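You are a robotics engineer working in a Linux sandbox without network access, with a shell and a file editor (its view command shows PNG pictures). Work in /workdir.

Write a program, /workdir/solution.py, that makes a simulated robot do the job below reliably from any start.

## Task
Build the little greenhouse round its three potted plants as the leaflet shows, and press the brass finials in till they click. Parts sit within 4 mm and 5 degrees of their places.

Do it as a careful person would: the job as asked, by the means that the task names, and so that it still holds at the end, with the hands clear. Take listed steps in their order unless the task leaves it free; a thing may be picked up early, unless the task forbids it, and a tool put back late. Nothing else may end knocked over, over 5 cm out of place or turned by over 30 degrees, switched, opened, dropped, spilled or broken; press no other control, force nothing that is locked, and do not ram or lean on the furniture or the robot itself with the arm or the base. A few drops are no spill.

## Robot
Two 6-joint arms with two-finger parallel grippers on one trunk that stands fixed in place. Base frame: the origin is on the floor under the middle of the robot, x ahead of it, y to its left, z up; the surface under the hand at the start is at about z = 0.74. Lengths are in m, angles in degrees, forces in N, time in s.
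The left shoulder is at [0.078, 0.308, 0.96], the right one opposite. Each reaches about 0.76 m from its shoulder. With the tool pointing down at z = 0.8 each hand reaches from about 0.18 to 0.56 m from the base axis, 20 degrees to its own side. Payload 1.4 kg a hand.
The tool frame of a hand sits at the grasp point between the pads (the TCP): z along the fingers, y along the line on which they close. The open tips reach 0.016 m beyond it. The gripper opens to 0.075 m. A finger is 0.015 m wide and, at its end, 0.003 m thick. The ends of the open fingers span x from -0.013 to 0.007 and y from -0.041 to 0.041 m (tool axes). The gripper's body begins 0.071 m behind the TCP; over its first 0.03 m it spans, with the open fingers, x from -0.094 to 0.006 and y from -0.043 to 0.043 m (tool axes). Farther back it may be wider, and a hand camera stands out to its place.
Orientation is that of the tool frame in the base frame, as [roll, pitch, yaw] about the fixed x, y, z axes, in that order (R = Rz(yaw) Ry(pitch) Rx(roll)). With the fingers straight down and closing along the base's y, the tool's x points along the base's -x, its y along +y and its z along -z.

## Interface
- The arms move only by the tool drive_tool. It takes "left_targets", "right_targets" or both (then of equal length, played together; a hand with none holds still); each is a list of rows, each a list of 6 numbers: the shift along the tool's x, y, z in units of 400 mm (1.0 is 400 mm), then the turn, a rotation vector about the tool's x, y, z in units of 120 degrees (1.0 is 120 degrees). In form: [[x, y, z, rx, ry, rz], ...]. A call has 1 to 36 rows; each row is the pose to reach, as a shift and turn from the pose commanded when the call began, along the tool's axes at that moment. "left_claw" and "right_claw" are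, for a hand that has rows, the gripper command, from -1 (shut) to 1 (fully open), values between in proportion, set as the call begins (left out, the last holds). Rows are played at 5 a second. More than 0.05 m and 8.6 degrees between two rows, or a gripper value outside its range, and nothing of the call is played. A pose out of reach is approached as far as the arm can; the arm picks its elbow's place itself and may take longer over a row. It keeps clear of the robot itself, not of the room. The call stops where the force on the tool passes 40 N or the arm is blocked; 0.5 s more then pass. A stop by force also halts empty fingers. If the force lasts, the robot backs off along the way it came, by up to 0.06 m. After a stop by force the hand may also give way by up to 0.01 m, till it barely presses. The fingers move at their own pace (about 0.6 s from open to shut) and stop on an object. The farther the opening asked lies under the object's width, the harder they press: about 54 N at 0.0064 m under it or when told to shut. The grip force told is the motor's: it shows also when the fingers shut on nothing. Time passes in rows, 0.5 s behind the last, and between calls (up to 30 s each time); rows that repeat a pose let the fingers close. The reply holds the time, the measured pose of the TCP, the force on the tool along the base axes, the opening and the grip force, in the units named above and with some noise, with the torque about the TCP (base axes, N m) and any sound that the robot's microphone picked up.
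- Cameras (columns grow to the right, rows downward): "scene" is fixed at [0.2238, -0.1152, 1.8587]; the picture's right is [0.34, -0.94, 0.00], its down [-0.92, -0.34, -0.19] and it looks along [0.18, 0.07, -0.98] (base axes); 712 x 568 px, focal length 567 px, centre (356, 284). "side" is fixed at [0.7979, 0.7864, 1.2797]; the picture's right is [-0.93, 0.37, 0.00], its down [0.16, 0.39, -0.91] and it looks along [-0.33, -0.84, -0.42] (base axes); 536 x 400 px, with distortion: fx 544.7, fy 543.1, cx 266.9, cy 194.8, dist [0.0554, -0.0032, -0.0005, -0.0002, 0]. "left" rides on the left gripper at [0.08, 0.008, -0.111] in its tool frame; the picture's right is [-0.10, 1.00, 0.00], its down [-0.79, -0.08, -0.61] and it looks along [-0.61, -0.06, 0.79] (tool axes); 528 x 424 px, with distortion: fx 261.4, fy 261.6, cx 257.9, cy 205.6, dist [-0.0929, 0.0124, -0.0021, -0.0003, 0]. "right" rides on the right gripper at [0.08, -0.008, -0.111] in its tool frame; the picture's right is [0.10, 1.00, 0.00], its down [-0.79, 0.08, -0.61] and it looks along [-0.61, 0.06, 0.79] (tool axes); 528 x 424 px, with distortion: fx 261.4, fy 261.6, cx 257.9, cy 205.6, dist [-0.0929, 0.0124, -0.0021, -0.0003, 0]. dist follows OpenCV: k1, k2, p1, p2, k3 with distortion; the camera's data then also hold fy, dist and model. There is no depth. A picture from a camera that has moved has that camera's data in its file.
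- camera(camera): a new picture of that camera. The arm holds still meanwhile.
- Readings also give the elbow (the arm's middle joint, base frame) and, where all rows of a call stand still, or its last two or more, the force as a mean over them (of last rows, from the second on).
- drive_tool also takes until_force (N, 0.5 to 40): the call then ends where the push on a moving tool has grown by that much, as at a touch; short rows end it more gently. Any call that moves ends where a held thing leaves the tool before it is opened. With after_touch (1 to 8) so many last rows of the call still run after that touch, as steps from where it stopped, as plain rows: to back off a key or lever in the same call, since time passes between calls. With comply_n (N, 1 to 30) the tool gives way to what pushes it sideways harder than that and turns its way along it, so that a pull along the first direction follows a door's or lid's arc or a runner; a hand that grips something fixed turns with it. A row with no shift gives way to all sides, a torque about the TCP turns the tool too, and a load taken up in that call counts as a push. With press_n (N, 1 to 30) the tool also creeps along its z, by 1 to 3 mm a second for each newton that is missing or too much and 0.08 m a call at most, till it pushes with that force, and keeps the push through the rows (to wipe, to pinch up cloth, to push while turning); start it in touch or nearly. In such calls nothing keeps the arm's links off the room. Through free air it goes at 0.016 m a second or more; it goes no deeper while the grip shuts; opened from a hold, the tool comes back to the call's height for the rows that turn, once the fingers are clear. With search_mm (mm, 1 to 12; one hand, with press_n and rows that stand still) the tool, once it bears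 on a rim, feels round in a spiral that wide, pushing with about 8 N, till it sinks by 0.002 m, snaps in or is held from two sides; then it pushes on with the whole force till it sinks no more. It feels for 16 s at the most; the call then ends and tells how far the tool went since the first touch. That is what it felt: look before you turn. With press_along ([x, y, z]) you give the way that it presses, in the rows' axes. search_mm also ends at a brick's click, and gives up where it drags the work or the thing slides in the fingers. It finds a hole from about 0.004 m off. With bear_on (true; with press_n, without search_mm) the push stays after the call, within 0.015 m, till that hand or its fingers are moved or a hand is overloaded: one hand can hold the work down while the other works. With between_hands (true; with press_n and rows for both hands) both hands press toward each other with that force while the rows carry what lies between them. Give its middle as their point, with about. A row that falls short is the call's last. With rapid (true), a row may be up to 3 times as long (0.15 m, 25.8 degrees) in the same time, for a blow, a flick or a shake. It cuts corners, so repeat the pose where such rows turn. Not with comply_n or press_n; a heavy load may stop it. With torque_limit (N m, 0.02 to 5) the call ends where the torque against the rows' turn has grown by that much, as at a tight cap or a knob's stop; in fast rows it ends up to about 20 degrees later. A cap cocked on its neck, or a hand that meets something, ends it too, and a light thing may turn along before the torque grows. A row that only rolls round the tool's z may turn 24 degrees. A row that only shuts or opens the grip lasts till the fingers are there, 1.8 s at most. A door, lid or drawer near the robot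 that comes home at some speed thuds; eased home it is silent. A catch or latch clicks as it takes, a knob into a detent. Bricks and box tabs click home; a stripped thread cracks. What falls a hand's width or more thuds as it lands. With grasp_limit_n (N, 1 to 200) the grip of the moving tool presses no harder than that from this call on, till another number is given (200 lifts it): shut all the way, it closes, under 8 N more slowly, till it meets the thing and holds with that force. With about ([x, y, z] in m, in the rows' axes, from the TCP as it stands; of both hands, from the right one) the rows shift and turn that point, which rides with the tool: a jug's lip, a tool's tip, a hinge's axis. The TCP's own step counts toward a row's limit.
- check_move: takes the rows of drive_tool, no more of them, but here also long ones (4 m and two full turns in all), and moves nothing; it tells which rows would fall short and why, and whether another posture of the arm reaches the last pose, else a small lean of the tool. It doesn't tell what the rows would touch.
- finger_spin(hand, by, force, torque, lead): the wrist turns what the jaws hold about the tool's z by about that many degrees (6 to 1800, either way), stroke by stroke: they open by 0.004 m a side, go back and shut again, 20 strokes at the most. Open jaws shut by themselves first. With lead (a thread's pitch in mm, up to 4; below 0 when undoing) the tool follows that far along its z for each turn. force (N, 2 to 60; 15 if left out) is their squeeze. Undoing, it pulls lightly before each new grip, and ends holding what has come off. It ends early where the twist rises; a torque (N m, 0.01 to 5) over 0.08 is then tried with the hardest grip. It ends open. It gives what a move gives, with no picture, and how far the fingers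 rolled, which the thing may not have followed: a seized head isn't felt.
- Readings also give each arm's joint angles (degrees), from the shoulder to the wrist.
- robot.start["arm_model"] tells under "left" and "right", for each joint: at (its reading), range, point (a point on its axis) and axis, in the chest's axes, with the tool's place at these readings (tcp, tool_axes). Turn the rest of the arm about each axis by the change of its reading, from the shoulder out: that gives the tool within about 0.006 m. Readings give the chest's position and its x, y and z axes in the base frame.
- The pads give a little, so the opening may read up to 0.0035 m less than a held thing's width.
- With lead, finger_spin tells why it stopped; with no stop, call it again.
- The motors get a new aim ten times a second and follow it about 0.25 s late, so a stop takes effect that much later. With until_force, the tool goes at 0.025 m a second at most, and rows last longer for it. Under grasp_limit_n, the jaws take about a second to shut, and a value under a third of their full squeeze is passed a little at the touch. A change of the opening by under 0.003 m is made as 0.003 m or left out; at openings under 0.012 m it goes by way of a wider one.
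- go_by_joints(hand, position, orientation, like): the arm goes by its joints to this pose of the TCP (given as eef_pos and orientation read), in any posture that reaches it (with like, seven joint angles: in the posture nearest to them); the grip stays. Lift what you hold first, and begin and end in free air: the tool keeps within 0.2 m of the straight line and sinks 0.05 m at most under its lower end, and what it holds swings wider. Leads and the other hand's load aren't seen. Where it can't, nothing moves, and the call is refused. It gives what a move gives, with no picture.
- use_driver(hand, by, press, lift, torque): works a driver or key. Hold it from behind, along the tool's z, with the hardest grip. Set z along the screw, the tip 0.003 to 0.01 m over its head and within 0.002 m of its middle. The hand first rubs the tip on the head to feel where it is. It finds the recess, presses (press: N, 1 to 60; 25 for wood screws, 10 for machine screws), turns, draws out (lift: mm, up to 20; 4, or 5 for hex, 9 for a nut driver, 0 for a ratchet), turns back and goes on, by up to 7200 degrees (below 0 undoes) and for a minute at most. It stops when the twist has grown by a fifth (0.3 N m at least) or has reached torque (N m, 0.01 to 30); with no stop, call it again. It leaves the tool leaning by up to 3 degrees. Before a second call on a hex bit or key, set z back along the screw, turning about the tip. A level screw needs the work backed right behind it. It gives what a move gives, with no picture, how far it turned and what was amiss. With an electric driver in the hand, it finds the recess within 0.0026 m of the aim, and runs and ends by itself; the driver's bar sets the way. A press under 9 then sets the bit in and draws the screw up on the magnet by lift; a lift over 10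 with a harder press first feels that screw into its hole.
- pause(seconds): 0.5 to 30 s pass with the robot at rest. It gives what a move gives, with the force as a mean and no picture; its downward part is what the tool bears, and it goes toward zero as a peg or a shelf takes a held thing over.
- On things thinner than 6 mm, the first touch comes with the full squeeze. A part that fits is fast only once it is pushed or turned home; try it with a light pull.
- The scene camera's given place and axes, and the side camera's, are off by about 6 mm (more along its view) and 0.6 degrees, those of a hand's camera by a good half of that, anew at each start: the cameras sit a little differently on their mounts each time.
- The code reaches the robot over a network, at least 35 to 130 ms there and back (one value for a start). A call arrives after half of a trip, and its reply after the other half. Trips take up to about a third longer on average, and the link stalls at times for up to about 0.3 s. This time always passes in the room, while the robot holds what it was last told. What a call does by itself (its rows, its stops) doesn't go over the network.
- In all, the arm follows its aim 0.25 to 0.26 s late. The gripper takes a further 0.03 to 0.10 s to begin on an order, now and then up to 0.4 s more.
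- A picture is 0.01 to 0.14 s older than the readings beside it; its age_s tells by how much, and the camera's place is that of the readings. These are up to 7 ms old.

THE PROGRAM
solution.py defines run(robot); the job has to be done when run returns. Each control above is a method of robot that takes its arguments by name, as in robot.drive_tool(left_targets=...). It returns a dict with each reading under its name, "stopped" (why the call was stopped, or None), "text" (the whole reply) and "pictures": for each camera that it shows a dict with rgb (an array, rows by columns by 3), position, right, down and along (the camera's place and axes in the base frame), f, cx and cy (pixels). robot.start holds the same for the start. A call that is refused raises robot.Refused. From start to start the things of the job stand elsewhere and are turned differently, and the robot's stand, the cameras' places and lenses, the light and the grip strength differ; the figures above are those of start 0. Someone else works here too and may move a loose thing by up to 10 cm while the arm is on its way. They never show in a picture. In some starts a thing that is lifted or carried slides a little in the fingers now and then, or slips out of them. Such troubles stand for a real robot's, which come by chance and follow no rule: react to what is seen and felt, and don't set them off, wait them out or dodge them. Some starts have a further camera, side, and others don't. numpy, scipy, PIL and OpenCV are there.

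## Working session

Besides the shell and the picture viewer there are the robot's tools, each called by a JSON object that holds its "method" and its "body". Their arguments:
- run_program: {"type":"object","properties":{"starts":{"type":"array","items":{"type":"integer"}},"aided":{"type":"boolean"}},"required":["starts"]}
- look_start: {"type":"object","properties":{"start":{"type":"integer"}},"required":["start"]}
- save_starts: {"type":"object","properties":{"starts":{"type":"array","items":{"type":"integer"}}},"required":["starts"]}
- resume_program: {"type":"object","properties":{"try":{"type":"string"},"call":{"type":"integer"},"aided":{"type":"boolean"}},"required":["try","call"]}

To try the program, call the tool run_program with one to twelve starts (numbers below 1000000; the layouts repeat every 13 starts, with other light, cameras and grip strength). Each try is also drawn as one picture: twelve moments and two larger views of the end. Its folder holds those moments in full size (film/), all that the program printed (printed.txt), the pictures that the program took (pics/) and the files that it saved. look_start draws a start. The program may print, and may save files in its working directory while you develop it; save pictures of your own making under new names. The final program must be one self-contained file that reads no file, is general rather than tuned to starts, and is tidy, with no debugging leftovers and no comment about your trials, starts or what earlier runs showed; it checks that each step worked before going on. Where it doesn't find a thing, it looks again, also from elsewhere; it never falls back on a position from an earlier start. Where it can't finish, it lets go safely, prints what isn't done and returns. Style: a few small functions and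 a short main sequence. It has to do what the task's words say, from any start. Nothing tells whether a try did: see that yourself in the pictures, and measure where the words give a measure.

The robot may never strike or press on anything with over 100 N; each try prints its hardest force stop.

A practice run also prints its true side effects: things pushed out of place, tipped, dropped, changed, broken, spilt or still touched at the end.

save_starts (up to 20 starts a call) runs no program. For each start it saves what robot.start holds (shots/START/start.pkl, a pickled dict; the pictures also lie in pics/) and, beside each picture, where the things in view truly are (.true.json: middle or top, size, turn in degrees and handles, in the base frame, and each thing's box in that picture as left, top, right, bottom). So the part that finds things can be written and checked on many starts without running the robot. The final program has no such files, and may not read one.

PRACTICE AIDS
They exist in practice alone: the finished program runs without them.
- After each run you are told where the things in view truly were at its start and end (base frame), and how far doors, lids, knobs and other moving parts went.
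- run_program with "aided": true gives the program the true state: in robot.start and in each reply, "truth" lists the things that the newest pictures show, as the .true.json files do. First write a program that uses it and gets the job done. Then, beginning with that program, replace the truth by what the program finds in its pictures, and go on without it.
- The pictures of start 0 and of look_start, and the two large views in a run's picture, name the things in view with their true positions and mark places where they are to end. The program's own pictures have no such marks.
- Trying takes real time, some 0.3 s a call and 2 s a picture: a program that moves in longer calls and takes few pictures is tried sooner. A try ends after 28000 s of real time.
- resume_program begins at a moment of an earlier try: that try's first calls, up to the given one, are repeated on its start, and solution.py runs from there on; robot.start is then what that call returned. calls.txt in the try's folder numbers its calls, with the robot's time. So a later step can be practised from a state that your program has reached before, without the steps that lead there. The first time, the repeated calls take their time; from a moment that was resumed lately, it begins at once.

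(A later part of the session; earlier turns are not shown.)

View /tmp/a.jpg

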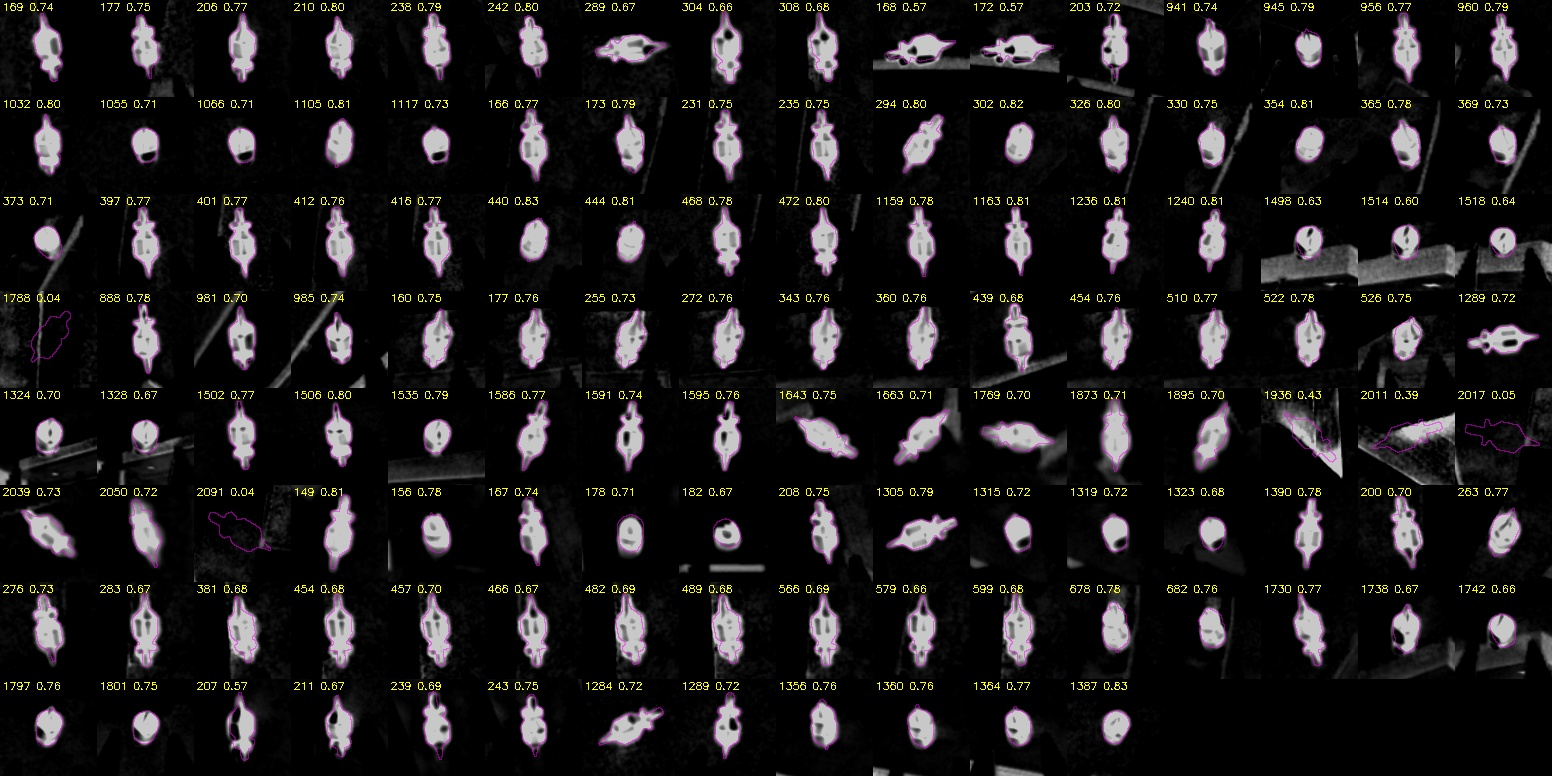

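```bash
cd /workdir; wc -l src/*.py; cat src/c_shapes.py; cat dev/fin2.py
```

```text
   128 src/a_kin.py
   328 src/b_vis.py
   220 src/c_shapes.py
   296 src/d_arm.py
   320 src/e_shop.py
   243 src/f_plan.py
   256 src/g_find.py
   556 src/h_work.py
    14 src/i_main.py
  2361 total


# ---------------------------------------------------------------- the kit: measures in mm, about the middle of the base on the mat

SQUARE, ROUND = rectangle(-1, 1, -1, 1), circle(0, 0, 1, 24)
BOTH = (-1, 1)
CORNERS = [(46 * a, 80 * b) for a in BOTH for b in BOTH]
UPRIGHT, FLAT = np.eye(3), turn(Y, 90)
MAT_TOP, TABLE_DEPTH, ROOF_PITCH = 0.749, 0.009, 31.8


def mat_shape():
    outline = rectangle(-215, 145, -400, 400)
    racks = [block(10, 365, 220, 34, 0, 17, "wood"), block(-162.5, 365, 81, 30, 0, 9, "wood")]
    racks += [block(x + 4.95 * s, 225, 6, 70, 0, 16, "wood") for x in (110, 58, 6, -46) for s in BOTH]
    racks += [block(x + 6.35 * s, 225, 6, 80, 0, 10, "wood") for x in (-105, -165) for s in BOTH]
    return Shape([slab(outline, -0.1, 0, "mat"), slab(outline, -9, -0.1, "wood")] + racks)


def margin(points):
    """How far points in the frame of the mat lie within its edge."""
    return (mm(180, 400) - np.abs(points[..., :2] - mm(-35, 0))).min(-1)


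def base_shape():
    holes = [block(x, y, 9, 9, 21, 21.05, "hole") for x, y in CORNERS]
    rings = [slab(circle(0, y, radius, 24), low, high, material) for y in (-48, 0, 48)
             for radius, low, high, material in ((21.6, 21, 22.6, "grey"), (16.5, 22.6, 22.65, "wood"))]
    return Shape([block(0, 0, 132, 200, 0, 21, "wood")] + holes + rings)


def pot_shape(colour, plant):
    return Shape(turned([(0, 15), (38, 21.2)], colour, ROUND) + [slab(ROUND * 18.7, 38, 38.05, "hole")]
                 + turned([(38, 15), (50, 18), (59, 9)], plant, circle(0, 0, 1, 8)))


def post_shape():
    quarters = [block(5.35 * a, 5.35 * b, 7.3, 7.3, 16, 115.7, "white") for a in BOTH for b in BOTH]
    tenons = [(0, 3.2), (2, 4.6), (16, 4.6)], [(115.7, 4.6), (130, 4.6), (132, 3.2)]
    return Shape(quarters + [block(0, 0, 9.2, 9.2, 16, 115.7, "hole")] + [s for t in tenons for s in turned(t, "white", SQUARE)])


def pane_shape(width, mullions):
    sides = [block(0, s * (width - 6.4) / 2, 2.6, 6.4, 0, 99, "frame") for s in BOTH]
    rails = [block(0, 0, 2.6, width - 12.8, z, z + 4, "frame") for z in (0, 95)]
    return Shape(sides + rails + [block(0, y, 2.6, 2, 4, 95, "frame") for y in mullions] + [block(0, 0, 2.4, width, 0, 99, "glass")])


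def eaves_shape():
    bars = [block(46 * s, 0, 24, 184, 0, 12, "white") for s in BOTH] + [block(0, 73.5 * s, 68, 37, 0, 12, "white") for s in BOTH]
    holes = [block(x, y, 10, 10, -0.05, 12.05, "hole") for x, y in CORNERS]
    return Shape(bars + holes + [block(0, 66 * s, 51, 6.2, 12, 12.05, "hole") for s in BOTH])


def gable_shape():
    solids = [block(0, 0, 6, 48, 0, 10, "white"), block(0, 0, 6, 13.6, 10, 44, "white"), slab(circle(0, 27, 7.5), -3.05, 3.05, "frame", 0)]
    for s in BOTH:
        solids += [slab([(6.8 * s, 10), (61.5 * s, 10), (61.5 * s, 19.7), (6.8 * s, 53.6)], -3, 3, "white", 0),
                   block(0, 64.75 * s, 6, 6.5, 10, 24.6, "white")]
    return Shape(solids)


def ridge_shape():
    ends = [block(0, 77.5 * s, 12, 15, 0, 4, "white") for s in BOTH] + [block(0, 76 * s, 4.6, 4.6, 18, 18.05, "hole") for s in BOTH]
    return Shape([block(0, 0, 12, 170, 4, 18, "white"), block(0, 0, 12, 124, 0, 4, "white")] + ends)


def finial_shape():
    return Shape(turned([(0, 1.5), (1, 1.9), (8, 1.9), (8, 5.4), (9.5, 5.4), (11, 3), (15, 6), (23, 6), (27, 1.9), (34, 0.6)], "brass"))


def roof_shape():
    frame = [block(0, 78 * s, 58, 4, 0, 2.8, "frame") for s in BOTH] + [block(27 * s, 0, 4, 152, 0, 2.8, "frame") for s in BOTH]
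    frame += [block(0, 26 * s, 50, 2, 0, 2.8, "frame") for s in BOTH]
    return Shape(frame + turned([(2.8, 4), (9, 4), (9, 6.1), (18, 6.1)], "brass") + [block(0, 0, 58, 160, 0, 2.6, "glass")])


def surroundings():
    """The table, the leaning leaflet and the things beside the mat, as far as the arms have to keep off them."""
    leaflet = slab([(155, -9), (450, -9), (450, 260), (330, 260)], -400, 340, "paper", 1)
    neighbours = [slab(rectangle(-20, 500, 425, 900), -9, 45, "glass"), slab(rectangle(-20, 500, 530, 900), -9, 215, "glass")]
    return Shape([slab(rectangle(-260, 500, -408, 1200), -45, -9, "table"), leaflet] + neighbours)


TRUNK = Shape([slab(rectangle(-120, 158, -435, 435), 770, 868, "clutter"), block(0, 0, 150, 150, 0, 1700, "clutter")]
              + [slab(circle(60, 300 * s, 55, 8), 860, 1000, "clutter") for s in BOTH])


class Kind:
    """A sort of part: its shape, how many turns about its z leave it as it is, the points by which it meets its place,
    its pinches (point, closing axis, width, how far the tips go past the point, cost), and the attitudes in which it can lie."""

    def __init__(self, shape, turns, feet, pinches, rests, spacing=9, drops=(0,), leeway=0.7, force=5, slots=(), spread=18):
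        self.rests, self.leeway, self.force, self.slots, self.spread = rests, leeway / 1000, force, slots, spread / 1000
        self.shape, self.turns = shape, pose(R=turn(Z, np.arange(turns) * 360 / turns))
        self.feet, self.pinches, self.drops = mm(*feet), pinches, mm(*drops)
        steps = [np.linspace(a, b, int((b - a) * 1000 / spacing) + 2) for a, b in zip(shape.low, shape.high)]
        grid = np.array(list(itertools.product(*steps)))
        points = np.vstack([grid[shape.distance(grid) < 0.0005], shape.corners[::max(1, len(shape.corners) // 40)]])
        self.balls = np.c_[points, np.full(len(points), 0.002)]


def pane_kind(width, mullions):
    top = [((0, y, z), X, 3, 8, (y / 40) ** 2 + (z - 88) / 12) for y in np.arange(0, width / 2 - 10, 12) for z in (88, 95, 99)]
    side = [((0, width / 2 - 9, z), X, 3, 8, 1) for z in (30, 55, 80)]
    return Kind(pane_shape(width, mullions), 2, [(0, s * width / 2, 0) for s in BOTH], top + side, [FLAT], 14, (0, 9, 18), force=4, slots=(0.1,))


POTS = {"blue": "aloe", "red": "moss", "yellow": "houseleek"}
KINDS = {colour: Kind(pot_shape(colour, plant), 24, [(0, 0, 0)], [((0, 0, 33), Y, 41, 9, 0)], [UPRIGHT, turn(Y, 81)], leeway=1.2, force=2)
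         for colour, plant in POTS.items()}
KINDS.update(
    post=Kind(post_shape(), 4, [(0, 0, 0)], [((0, 0, z), Y, 18, bite, abs(z - 80) / 70 + (13 - bite) / 5)
                                             for z in (35, 55, 75, 92, 106) for bite in (13, 8)], [FLAT], force=9),
    wide=pane_kind(150, (-25, 25)),
    narrow=pane_kind(82, (0,)),
    eaves=Kind(eaves_shape(), 2, [(x, y, 0) for x, y in CORNERS],
               [((46, y, 7), X, 24, 5, abs(y) / 50) for y in (-36, -18, 0, 18, 36)]
               + [((x, 73.5, 7), Y, 37, 5, 0.4 + abs(x) / 50) for x in (-15, 0, 15)], [UPRIGHT], 12),
    gable=Kind(gable_shape(), 2, [(0, 24 * s, 0) for s in BOTH],
               [((0, y, z), X, 6, 9, y / 30) for y, z in ((0, 32), (12, 38), (26, 31), (45, 21))] + [((0, 0, 2), Y, 48, 3, 1)],
               [FLAT], leeway=0.4),
    ridge=Kind(ridge_shape(), 2, [(0, 66 * s, 0) for s in BOTH],
               [((0, y, 11), X, 12, 7, y / 45) for y in (0, 20, 45, 72)] + [((0, 25, 9), Z, 18, 5, 1)], [UPRIGHT, FLAT], leeway=0.5),
    finial=Kind(finial_shape(), 24, [(0, 0, 0)], [((0, 0, 19), Y, 12, 4, 0), ((0, 0, 0), Y, 4, 3.5, 4)],
                [FLAT], drops=(2,), leeway=0.4, spread=12),
    roof=Kind(roof_shape(), 2, [(29 * a, 66 * b, 0) for a in BOTH for b in BOTH],
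              [((0, 0, 14), turn(Z, a) @ X, 12, 6, 0) for a in range(0, 180, 15)]
              + [((x, 71, 1.4), Z, 3, 8, 1.5) for x in (-12, 12)] + [((20, y, 1.4), Z, 3, 8, 1) for y in (-50, 50)], [UPRIGHT], 14, force=2))


def roof_place(side):
    slope = turn(Y, side * ROOF_PITCH)
    return pose(mm(61.2 * side, 0, 143) - slope @ mm(29 * side, 0, 0), slope)


# The leaflet's steps in order: what goes where, and how far above its place a part comes free.
STEPS = [("red", pose(mm(0, 0, 21)), 4), ("blue", pose(mm(0, 48, 21)), 4), ("yellow", pose(mm(0, -48, 21)), 4)]
STEPS += [("post", pose(mm(x, y, 5)), 16) for x, y in ((46, -80), (-46, -80), (46, 80), (-46, 80))]
STEPS += [("wide", pose(mm(46 * s, 0, 21)), 116) for s in (1, -1)]
STEPS += [("narrow", pose(mm(0, 80 * s, 21), turn(Z, 90)), 116) for s in BOTH]
STEPS += [("eaves", pose(mm(0, 0, 121)), 16)]
STEPS += [("gable", pose(mm(0, 66 * s, 123), turn(Z, 90)), 10) for s in BOTH]
STEPS += [("ridge", pose(mm(0, 0, 163)), 14)]
STEPS += [("finial", pose(mm(0, 76 * s, 173)), 8) for s in BOTH]
STEPS += [("roof", roof_place(s), 8) for s in (1, -1)]

RACKED = [("post", mm(x, 365, 1)) for x in (-80, -20, 40, 100)]
RACKED += [(kind, mm(x, 225, 0)) for kind, xs in (("wide", (110, 58)), ("narrow", (6, -46)), ("gable", (-105, -165))) for x in xs]
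LOOSE = ["eaves", "ridge", "roof", "roof", "red", "blue", "yellow", "finial", "finial"]

# ---------------------------------------------------------------- the hand and arm: what they hide and what they may touch

# Sections of a finger along the tool's z: its extent in x, and its inner and outer face beyond half the opening.
FINGER = np.array([[16, -5.3, 5.2, 0, 2.7], [6, -14.5, 5.2, -0.1, 4.2], [-6, -25.8, 5.2, 0.5, 6.5], [-18, -36.5, 5.2, 1.2, 9.8],
                   [-30, -48.5, 5.2, 2, 15.3], [-42, -67, 5.2, 2.7, 20.4], [-52, -86, 5.2, 3.3, 24.1], [-62, -90, 5.2, 3.5, 27]])
OPEN, PADS, TIP = 0.075, mm((0, 0, 10)), mm((0, 0, 16))


def finger_balls():
    rows = []
    for z, count in ((14.6, 3), (8, 4), (0, 4), (-8, 5), (-18, 5), (-29, 5), (-41, 5), (-53, 6)):
        low, high, inner, outer = (np.interp(-z, -FINGER[:, 0], column) for column in FINGER.T[1:])
        radius = (outer - inner) / 2
        rows += [(x, inner + radius, z, radius) for x in np.linspace(low + radius, high - radius, count)]
    return np.array(rows) / 1000


FINGER_BALLS = finger_balls()
PALM_BALLS = np.array([(x, y, -76, 14) for x in (-81, -56, -32, -7) for y in (-34, -11, 11, 34)]
                      + [(-44, 0, z, 34) for z in (-110, -140)] + [(x, 0, -121, 10) for x in (5, 25, 45, 65)] + [(86, 0, -119, 21)]) / 1000
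LINK_BALLS = {1: mm((0, 0, 130, 50), (0, 0, 200, 50), (0, 0, 264, 55)),
              2: mm((60, 0, 60, 48), (120, 0, 60, 42), (180, 0, 60, 42), (245, 0, 60, 45)),
              3: mm((40, 0, 45, 38), (74, 0, 50, 38), (74, 0, 0, 38))}


def finger_shape(side):
    sections = [np.insert(rectangle(low, high, side * inner, side * outer), 2, z, 1) for z, low, high, inner, outer in FINGER]
    return Shape([(a, b, "finger") for a, b in zip(sections, sections[1:])])


FINGERS = [finger_shape(s) for s in BOTH]
PALM = Shape([block(-44, 0, 102, 96, -92, -60, "clutter"), slab(circle(-44, 0, 34, 8), -170, -92, "clutter"),
              block(30, 0, 90, 16, -129, -115, "clutter"), block(87, 0, 30, 40, -137, -116, "clutter")])
LINKS = {1: Shape([block(0, 0, 80, 90, 0, 300, "clutter")]), 2: Shape([block(125, 0, 320, 76, 20, 100, "clutter")]),
         3: Shape([block(55, 0, 110, 72, -36, 86, "clutter")])}
MOUNTS = {"left": pose(mm(80, 8, -111), rot(np.radians([-28.4, -31.35, 91.8]))),
          "right": pose(mm(80, -8, -111), rot(np.radians([-30.5, -27.7, 81.15])))}


def carried(T, balls):
    centres = apply(T, balls[..., :3])
    return np.concatenate([centres, np.broadcast_to(balls[..., 3:], centres.shape[:-1] + (1,))], -1)


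def hand_balls(T, opening):
    """Balls (x, y, z, radius) that fill the hand at each of the tool poses."""
    finger = FINGER_BALLS + np.asarray(opening)[..., None, None] * (0, 0.5, 0, 0)
    return np.concatenate([carried(T, finger), carried(T, finger * (1, -1, 1, 1)), carried(T, PALM_BALLS)], -2)


def hand_bodies(opening=OPEN):
    palm = Body("hand", PALM)
    return [palm] + [Body("finger", shape, palm, pose(s * opening / 2 * Y)) for s, shape in zip(BOTH, FINGERS)]


def clearance(balls, bodies, enough=0.03):
    """For each set of balls (sets x balls x 4), the least distance to the bodies, up to what is enough."""
    flat = balls.reshape(-1, 4)
    gaps = np.full(len(flat), enough)
    reach = flat[:, 3] + enough
    for body in bodies:
        T, shape = body.pose, body.shape
        middle, half = apply(T, shape.middle)[0], np.abs(T[:3, :3]) @ (shape.high - shape.middle)
        near = np.flatnonzero(np.abs(flat[:, 2] - middle[2]) < half[2] + reach)
        for axis in (1, 0):
            near = near[np.abs(flat[near, axis] - middle[axis]) < half[axis] + reach[near]]
        for some in np.array_split(near, len(near) // 20000 + 1) if len(near) else ():
            gaps[some] = np.minimum(gaps[some], shape.distance(apply(inv(T), flat[some, :3])) - flat[some, 3])
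    return gaps.reshape(balls.shape[:-1]).min(-1)
def silhouette(view, shape, T, middle, scale, half):
    """A shape's picture, on a square grid of this half width and scale about a pixel."""
    stencil = np.zeros((2 * half + 1,) * 2, np.uint8)
    for corners in np.split((view.project(apply(T, shape.corners)) - middle) / scale + half, len(shape.material)):
        cv2.fillConvexPoly(stencil, cv2.convexHull(np.round(16 * corners).astype(np.int32)), 1, shift=4)
    return stencil.astype(np.float32)


def by_colour(shop, finial, view, reach):
    """Fit a lying finial to where a view is yellower than its surroundings. Gives how well it fits, from 0 to 1, and its pose."""
    shape, origin, local = finial.shape, view.eye.pose[:3, 3], finial.local
    scene, grain, half = [body for body in shop.everything() if body is not finial], 0.0005, 48
    for turns, reach in ((np.arange(0, 360, 10), reach), (np.arange(-8, 9, 2), 0.003)):
        at = apply(shop.mat.pose @ local, shape.middle)[0]
        middle, distance = view.project(at), norm(at - origin)
        scale, steps = grain * view.focal[0] / distance, np.arange(-half - int(reach / grain), half + int(reach / grain) + 1)
        uv = middle + scale * np.stack(np.meshgrid(steps, steps), -1)
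        _, green, blue = np.moveaxis(np.log(sample(view.rgb, uv) + 4), -1, 0)
        ground = cv2.morphologyEx(cv2.blur(green - blue, (5, 5)), cv2.MORPH_OPEN, cv2.getStructuringElement(cv2.MORPH_ELLIPSE, (37, 37)))
        coarse = uv[1::3, 1::3]
        depth = cast(scene, origin, view.rays(coarse))[0].reshape(coarse.shape[:2])
        clear = cv2.resize(np.float32((depth > distance - 0.012) & view.inside(coarse, 1)), green.shape)
        yellow = green - blue - np.maximum(ground, np.median(green - blue))
        brass = np.clip(yellow / max(np.percentile(yellow, 100 - 25000 / yellow.size) * LEVEL, 0.15), 0, 1) * clear
        fits = []
        for angle in turns:
            R = turn(Z, angle) @ local[:3, :3]
            stencil = silhouette(view, shape, shop.mat.pose @ pose(apply(local, shape.middle)[0], R) @ pose(-shape.middle), middle, scale, half)
            _, score, _, corner = cv2.minMaxLoc(cv2.matchTemplate(np.float32(brass - 0.5 * clear), stencil, cv2.TM_CCORR))
            fits.append((score * (1 + BIAS * finial.inspected * np.cos(np.radians(angle))), corner, R, stencil))
        _, (i, j), R, stencil = max(fits, key=lambda fit: fit[0])
        ray, start = view.rays(uv[j + half, i + half])[0] @ shop.mat.pose[:3, :3], apply(inv(shop.mat.pose), origin)[0]
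        for _ in range(2):
            x, y, _ = start + ray * (apply(local, shape.middle)[0, 2] - start[2]) / ray[2]
            local, unsure = lying(shape, x, y, R)
        if len(turns)>20:
            f=[x[0]/(1 + BIAS * finial.inspected * np.cos(np.radians(a))) for x,a in zip(fits,turns)];k=int(np.argmax(f));DBG['rev']=max(np.roll(f,-k)[12:25])/max(f)
    window, open_ = (a[j:j + 2 * half + 1, i:i + 2 * half + 1] for a in (brass, clear))
    ring = cv2.dilate(stencil, np.ones((17, 17))) - stencil
    DBG.update(w=window,s=stencil)
    return (window * stencil).sum() / (np.maximum(open_, 0.5) * stencil + window * ring).sum(), local, unsure
LEVEL,BIAS,DBG=0.75,0.03,{}
```

```bash
cd /workdir; cat src/b_vis.py
```

```text
# ---------------------------------------------------------------- solid models and fitting them to pictures

COLOURS = dict(white=(205, 205, 196), mat=(94, 128, 107), wood=(178, 140, 92), table=(135, 110, 85), hole=(45, 38, 30),
               frame=(48, 60, 56), brass=(135, 113, 62), grey=(150, 148, 148), finger=(45, 46, 50), blue=(68, 102, 155),
               red=(155, 97, 67), yellow=(188, 172, 78), glass=(1, 1, 1), unknown=(130, 120, 105), paper=(165, 160, 150),
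               clutter=(1, 1, 1), aloe=(52, 76, 44), moss=(82, 132, 54), houseleek=(95, 99, 88))
MATERIAL = {name: i for i, name in enumerate(COLOURS)}  # from clutter on, things whose outlines are of no use


def tones(rgb):
    """Colour as log brightness (played down, since shade changes it) and two log colour ratios."""
    r, g, b = np.moveaxis(np.log(np.asarray(rgb, np.float32) + 12), -1, 0)
    return np.stack([0.15 * (r + g + b), r - g, 0.7 * (b - 0.5 * (r + g))], -1)


TONES = tones(list(COLOURS.values()))


class Shape:
    """A union of convex solids, each a (lower outline, upper outline, material) in mm. Glass is felt but not seen."""

    def __init__(self, solids):
        planes, edges = [], []
        for a, b, material in solids:
            a, b = a / 1000, b / 1000
            a2, b2 = np.roll(a, -1, 0), np.roll(b, -1, 0)
            normals = unit(np.vstack([np.cross(b2 - a, b - a2), np.cross(a, a2).sum(0), np.cross(b, b2).sum(0)]))
            points = np.vstack([a, a[0], b[0]])
            normals *= np.sign(((points - np.vstack([a, b]).mean(0)) * normals).sum(1))[:, None]
            normals = np.vstack([normals] + [n for n in np.r_[np.eye(3), -np.eye(3)] if (normals @ n).max() < 0.97])
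            planes.append(np.c_[normals, (normals @ np.vstack([a, b]).T).max(1)])
            edges += [np.stack(pair, 1) for pair in ((a, a2), (b, b2), (a, b)) if material != "glass"]
        self.starts = np.cumsum([0] + [len(p) for p in planes[:-1]])
        self.owner = np.repeat(np.arange(len(planes)), [len(p) for p in planes])
        self.planes, self.edges = np.vstack(planes), np.vstack(edges)
        self.material = np.array([MATERIAL[m] for _, _, m in solids])
        self.corners = np.vstack([np.vstack(solid[:2]) for solid in solids]) / 1000
        self.low, self.high = self.corners.min(0), self.corners.max(0)
        self.middle = (self.low + self.high) / 2

    def cast(self, origin, rays):
        """Distance to the first solid on each ray, and the plane that is met there."""
        slope = rays @ self.planes[:, :3].T
        t = (self.planes[:, 3] - self.planes[:, :3] @ origin) / np.where(np.abs(slope) < 1e-9, 1e-9, slope)
        entering = np.where(slope <= -1e-9, t, -np.inf)
        enter = np.maximum.reduceat(entering, self.starts, 1)
        leave = np.minimum.reduceat(np.where(slope > -1e-9, t, np.inf), self.starts, 1)
        enter[(enter > leave) | (enter < 0) | (self.material == MATERIAL["glass"])] = np.inf
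        first = enter.argmin(1)
        return enter.min(1), np.where(self.owner == first[:, None], entering, -np.inf).argmax(1)

    def distance(self, points):
        """How far points lie outside the shape, at least; negative inside."""
        heights = self.planes[:, :3].astype(np.float32) @ points.T.astype(np.float32) - self.planes[:, 3:].astype(np.float32)
        return np.min([part.max(0) for part in np.split(heights, self.starts[1:])], 0)


def slab(outline, lo, hi, material, axis=2):
    """A convex outline drawn out along an axis."""
    outline = np.asarray(outline, float)
    return np.insert(outline, axis, lo, 1), np.insert(outline, axis, hi, 1), material


def rectangle(x0, x1, y0, y1):
    return np.array([[x0, y0], [x1, y0], [x1, y1], [x0, y1]], float)


def block(x, y, wx, wy, z0, z1, material):
    return slab(rectangle(x - wx / 2, x + wx / 2, y - wy / 2, y + wy / 2), z0, z1, material)


def circle(x, y, radius, n=16):
    angles = (np.arange(n) + 0.5) * 2 * np.pi / n
    return np.c_[np.cos(angles), np.sin(angles)] * radius * 2 / (1 + np.cos(np.pi / n)) + (x, y)


def turned(profile, material, outline=circle(0, 0, 1)):
    """Stacked cones through a list of (height, radius)."""
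    return [(np.insert(outline * r0, 2, z0, 1), np.insert(outline * r1, 2, z1, 1), material)
            for (z0, r0), (z1, r1) in zip(profile, profile[1:]) if z1 > z0]


class Body:
    """Something with a pose in its parent's frame, and a doubt (covariance of shift and turn) about that pose."""

    def __init__(self, name, shape=None, parent=None, local=None):
        self.name, self.shape = name, shape
        self.put(parent, np.eye(4) if local is None else local)

    def put(self, parent, local, doubt=None):
        self.parent, self.local, self.expected, self.doubt = parent, local.copy(), local.copy(), doubt

    @property
    def pose(self):
        return self.local if self.parent is None else self.parent.pose @ self.local

    def hangs_on(self, other):
        return self is other or (self.parent is not None and self.parent.hangs_on(other))


def doubt(millimetres, degrees):
    return np.diag(np.r_[np.ones(3) * millimetres / 1000, np.radians(np.ones(3) * degrees)] ** 2)


def cast(bodies, origin, rays):
    """Distance, material and surface normal of what each ray meets first."""
    depth = np.full(len(rays), np.inf)
    material = np.full(len(rays), MATERIAL["unknown"])
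    normal = np.zeros((len(rays), 3))
    for body in bodies:
        T, shape = body.pose, body.shape
        o, d = (origin - T[:3, 3]) @ T[:3, :3], rays @ T[:3, :3] + 1e-12
        t0, t1 = (shape.low - o) / d, (shape.high - o) / d
        near = np.flatnonzero(np.maximum(np.minimum(t0, t1).max(1), 0) <= np.minimum(np.maximum(t0, t1).min(1), depth))
        if len(near):
            t, plane = shape.cast(o, d[near])
            hit = t < depth[near]
            near, plane = near[hit], plane[hit]
            depth[near], material[near] = t[hit], shape.material[shape.owner[plane]]
            normal[near] = shape.planes[plane, :3] @ T[:3, :3].T
    return depth, material, normal


def sample(image, uv):
    flat = uv.reshape(len(uv), -1, 2).astype(np.float32)
    return cv2.remap(image, flat, None, cv2.INTER_LINEAR, borderMode=cv2.BORDER_REPLICATE).reshape(*uv.shape[:-1], -1)


class View:
    """A picture, its lens, and the body that stands for its camera."""

    def __init__(self, picture, eye):
        self.eye, self.lost = eye, False
        self.rgb = cv2.GaussianBlur(picture["rgb"].astype(np.float32), (0, 0), 0.6)
        self.tones = tones(self.rgb)
        self.focal = np.array([picture["f"], picture.get("fy", picture["f"])])
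        self.centre = np.array([picture["cx"], picture["cy"]]) - 0.5
        self.dist = np.array(picture.get("dist", np.zeros(5)), float)
        self.size = np.array(self.rgb.shape[1::-1])

    def project(self, points):
        T = self.eye.pose
        c = (points - T[:3, 3]) @ T[:3, :3]
        x, y = np.moveaxis(c[..., :2] / np.maximum(c[..., 2:], 1e-4), -1, 0)
        k1, k2, p1, p2, _ = self.dist
        r2 = np.minimum(x * x + y * y, 3)
        radial = 1 + r2 * (k1 + k2 * r2)
        x, y = np.clip(x, -3, 3), np.clip(y, -3, 3)
        bent = [x * radial + 2 * p1 * x * y + p2 * (r2 + 2 * x * x), y * radial + p1 * (r2 + 2 * y * y) + 2 * p2 * x * y]
        return np.stack(bent, -1) * self.focal + self.centre

    def rays(self, uv):
        flat = ((np.asarray(uv, float) - self.centre) / self.focal).reshape(-1, 1, 2)
        rays = np.c_[cv2.undistortPoints(flat, np.eye(3), self.dist)[:, 0], np.ones(len(flat))]
        return rays / np.linalg.norm(rays, axis=1, keepdims=True) @ self.eye.pose[:3, :3].T

    def inside(self, uv, border=4):
        return np.all((uv > border) & (uv < self.size - 1 - border), -1)


class Outline:
    """Points on the edges of a body that a view should show, with the change of tone expected across them."""

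    def __init__(self, view, body, scene, spacing=4.0):
        self.view, self.body = view, body
        T, origin, edges = body.pose, view.eye.pose[:3, 3], body.shape.edges
        ends = apply(T, edges)
        span = ends[:, 1] - ends[:, 0]
        part = np.clip(((origin - ends[:, 0]) * span).sum(1) / np.maximum((span * span).sum(1), 1e-12), 0, 1)
        distance = np.linalg.norm(ends[:, 0] + part[:, None] * span - origin, axis=1)
        count = np.minimum(np.linalg.norm(span, axis=1) / distance * view.focal[0] / spacing + 0.75, 120).astype(int)
        edge = np.repeat(np.arange(len(edges)), count)
        along = (np.arange(len(edge)) - np.repeat(np.cumsum(count) - count, count) + 0.5) / count[edge]
        points = ends[edge, 0] + along[:, None] * span[edge]
        uv = view.project(points)
        tangent = view.project(points + span[edge] * (0.25 / count[edge])[:, None]) - uv
        length = np.linalg.norm(tangent, axis=1)
        keep = view.inside(uv) & (length > spacing / 20)
        points, uv = points[keep], uv[keep]
        normal = tangent[keep, ::-1] * (-1, 1) / length[keep, None]
        keep, change, sure = self.visible(points, uv, normal, scene) if len(uv) else (np.zeros(0, bool), np.zeros((0, 3)), np.zeros(0))
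        self.points, self.normal = apply(inv(T), points[keep]), normal[keep]
        self.change, self.sure = change[keep], sure[keep]
        self.share = 1 / np.maximum(0.5 * (norm(uv[keep, None] - uv[keep]) < 0.9 * spacing).sum(1), 1)
        self.worth = self.sure * self.share
        self.leeway = np.clip(0.0006 * view.focal[0] / norm(points[keep] - origin), 1.2, 2.0)

    def visible(self, points, uv, normal, scene):
        view, origin = self.view, self.view.eye.pose[:3, 3]
        distance = np.linalg.norm(points - origin, axis=1)
        rays = (points - origin) / distance[:, None]
        aside = view.rays(uv + normal) - view.rays(uv)
        both = np.vstack([rays - 0.25 * aside, rays + 0.25 * aside])
        depth, material, facing = (a.reshape(2, len(uv), *a.shape[1:]) for a in cast(scene, origin, both))
        near = np.minimum(depth, 9) - distance
        off_plane = np.abs(near * (facing * rays).sum(2))
        own = (off_plane < 0.0017 * distance) & (np.abs(near) < 0.06 * distance)
        keep = own.any(0) & (own | (near > 0)).all(0)
        keep &= np.all(material < MATERIAL["clutter"], 0)
        alike = material[0] == material[1]
        keep &= ~alike | ((facing[0] * facing[1]).sum(1) < 0.8) | (off_plane.max(0) > 0.003)
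        tone = TONES[material]
        tone[..., 0] += 0.13 * facing[..., 2]
        change = tone[1] - tone[0]
        size = np.linalg.norm(change, axis=1)
        sure = np.where(alike, 0.3, np.where(np.any(material >= MATERIAL["unknown"], 0), 0.5, 1)) * np.clip(size / 0.25, 0.1, 1)
        return keep, change / np.maximum(size, 1e-6)[:, None], sure

    def thinned(self, every):
        few = copy.copy(self)
        for name in ("points", "normal", "change", "sure", "worth"):
            setattr(few, name, getattr(self, name)[::every])
        return few

    def pixels(self):
        return self.view.project(apply(self.body.pose, self.points))

    def likeness(self, uv):
        """How much the picture looks like each edge at the pixels given for it (points x tries x 2)."""
        step = 1.5 * self.normal[:, None]
        change = sample(self.view.tones, uv + step) - sample(self.view.tones, uv - step)
        size = np.linalg.norm(change, axis=2)
        agree = np.maximum((change * self.change[:, None]).sum(2), 0)
        sure = self.sure[:, None]
        return (sure * agree + (1 - sure) * 0.4 * size) / (size + 0.12)

    def measure(self, reach):
        """Where the picture has each edge, in pixels along its normal, and the weight of that finding."""
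        uv, n = self.pixels(), self.normal[:, None]
        offsets = np.arange(-reach - 1, reach + 1.01, 0.5)
        line = uv[:, None] + offsets[:, None] * n
        colour = sum(sample(self.view.rgb, line + k * n[..., ::-1] * (1, -1)) for k in (-1.2, 0, 1.2)) / 3
        slope = np.linalg.norm(colour[:, 2:] - colour[:, :-2], axis=2)
        before, here, after = slope[:, :-2], slope[:, 1:-1], slope[:, 2:]
        score = self.likeness(line[:, 2:-2]) * ((here >= before) & (here > after)) * here / (here + 3)
        best = (score * np.exp(-(offsets[2:-2] / reach) ** 2)).argmax(1)
        a, b, c, score = (v[np.arange(len(uv)), best] for v in (before, here, after, score))
        found = offsets[2:-2][best] + 0.25 * np.clip((c - a) / np.maximum(2 * b - a - c, 1e-6), -1, 1)
        self.target = (uv * self.normal).sum(1) + found
        self.found, self.weight = score > 0.2, self.share * score ** 2

    def misses(self):
        return self.target - (self.pixels() * self.normal).sum(1)

    def motion(self, free):
        """Pixel motion of the points for a small shift and turn of each free body (points x 2 x unknowns)."""
        points = apply(self.body.pose, self.points)
        uv = self.view.project(points)
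        by_shift = np.stack([self.view.project(points + 1e-5 * e) - uv for e in np.eye(3)], -1) / 1e-5
        columns = np.zeros((len(uv), 2, 6 * len(free)))
        for i, body in enumerate(free):
            sign = int(self.body.hangs_on(body)) - int(self.view.eye.hangs_on(body))
            if sign:
                T = body.pose
                by_turn = np.cross((points - T[:3, 3])[:, None], by_shift)
                columns[..., 6 * i:6 * i + 6] = sign * np.concatenate([by_shift @ T[:3, :3], by_turn @ T[:3, :3]], 2)
        return columns


def support(lines):
    """The share of some outlines that the pictures bear out."""
    for o in lines:
        o.measure(2.0)
    good = sum(o.worth @ ((np.abs(o.misses()) < o.leeway) & o.found) for o in lines)
    return good / (sum(o.worth.sum() for o in lines) + 2)


def outlines(views, bodies, scene, spacing=4.0):
    found = [Outline(view, body, scene, spacing) for view in views for body in bodies]
    return [o for o in found if len(o.points) > 2]


def rough_fit(body, lines, unsure=None):
    """Try poses on a grid within the body's doubt, along the motions that show most, and keep the best."""
    if not lines:
        return
    root = np.linalg.cholesky(body.doubt if unsure is None else unsure)
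    motions = [o.motion([body]) @ root for o in lines]
    across = np.vstack([np.einsum("ni,nij->nj", o.normal, m) * np.sqrt(o.worth)[:, None] for o, m in zip(lines, motions)])
    _, spread, modes = np.linalg.svd(across / np.sqrt(sum(o.worth.sum() for o in lines)), full_matrices=False)
    every = 1 + sum(len(o.points) for o in lines) // 250
    some, best = [(o.thinned(every), m[::every]) for o, m in zip(lines, motions)], np.zeros((1, 6))
    for group, width, most, keep in (((0, 1, 2), 3.0, 11, 40), ((0, 1, 2), 0.18, 2, 6), ((3, 4), 3.0, 8, 3), ((0, 1, 2), 0.5, 3, 1)):
        if max(group) < len(spread):
            steps = [np.linspace(-width, width, 2 * int(min(width * spread[k] / 0.7, most)) + 1) * (width * spread[k] > 0.7) for k in group]
            tries = (best[:, None] + np.stack(np.meshgrid(*steps), -1).reshape(-1, len(group)) @ modes[list(group)]).reshape(-1, 6)
            score = sum(o.likeness(o.pixels()[:, None] + (m @ tries.T).transpose(0, 2, 1)).T @ o.worth for o, m in some)
            best = tries[np.argsort(score * (0.008 * (tries ** 2).sum(1) - 1))[:keep]]
    body.local = body.local @ nudge(root @ best[0])


def fine_fit(free, lines, reaches=(4.0, 3.0, 2.0)):
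    """Robust least squares on the edges and the doubts; gives the covariance that is left."""
    prior = np.zeros((6 * len(free),) * 2)
    for i, body in enumerate(free):
        prior[6 * i:6 * i + 6, 6 * i:6 * i + 6] = np.linalg.inv(body.doubt)
    for reach in reaches:
        for o in lines:
            o.measure(reach)
        slopes = [np.einsum("ni,nij->nj", o.normal, o.motion(free)) for o in lines]
        for scale in (reach / 2, reach / 3, reach / 4):
            H, g = prior.copy(), -prior @ np.concatenate([twist_of(inv(b.expected) @ b.local) for b in free])
            for o, J in zip(lines, slopes):
                miss = o.misses()
                w = o.weight / (1 + (miss / scale) ** 2) * 1.5
                H += J.T @ (J * w[:, None])
                g += J.T @ (miss * w)
            step = np.linalg.solve(H, g)
            for i, body in enumerate(free):
                body.local = body.local @ nudge(step[6 * i:6 * i + 6])
    return np.linalg.inv(H)


def refind(body, riders, views, scene, unsure):
    """Search widely for a body that may have slid. What is found counts only if the pictures bear it out clearly better."""
    known, lines = dict(vars(body)), outlines(views, riders, scene, 6)
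    before = support(lines)
    body.put(body.parent, body.local, unsure)
    rough_fit(body, lines)
    for reach in (4.0, 2.0):
        lines = outlines(views, riders, scene, 6)
        fine_fit([body], lines, (reach,))
    if support(lines) > before + 0.1:
        body.put(body.parent, body.local, unsure / 16)
    else:
        vars(body).update(known)
```

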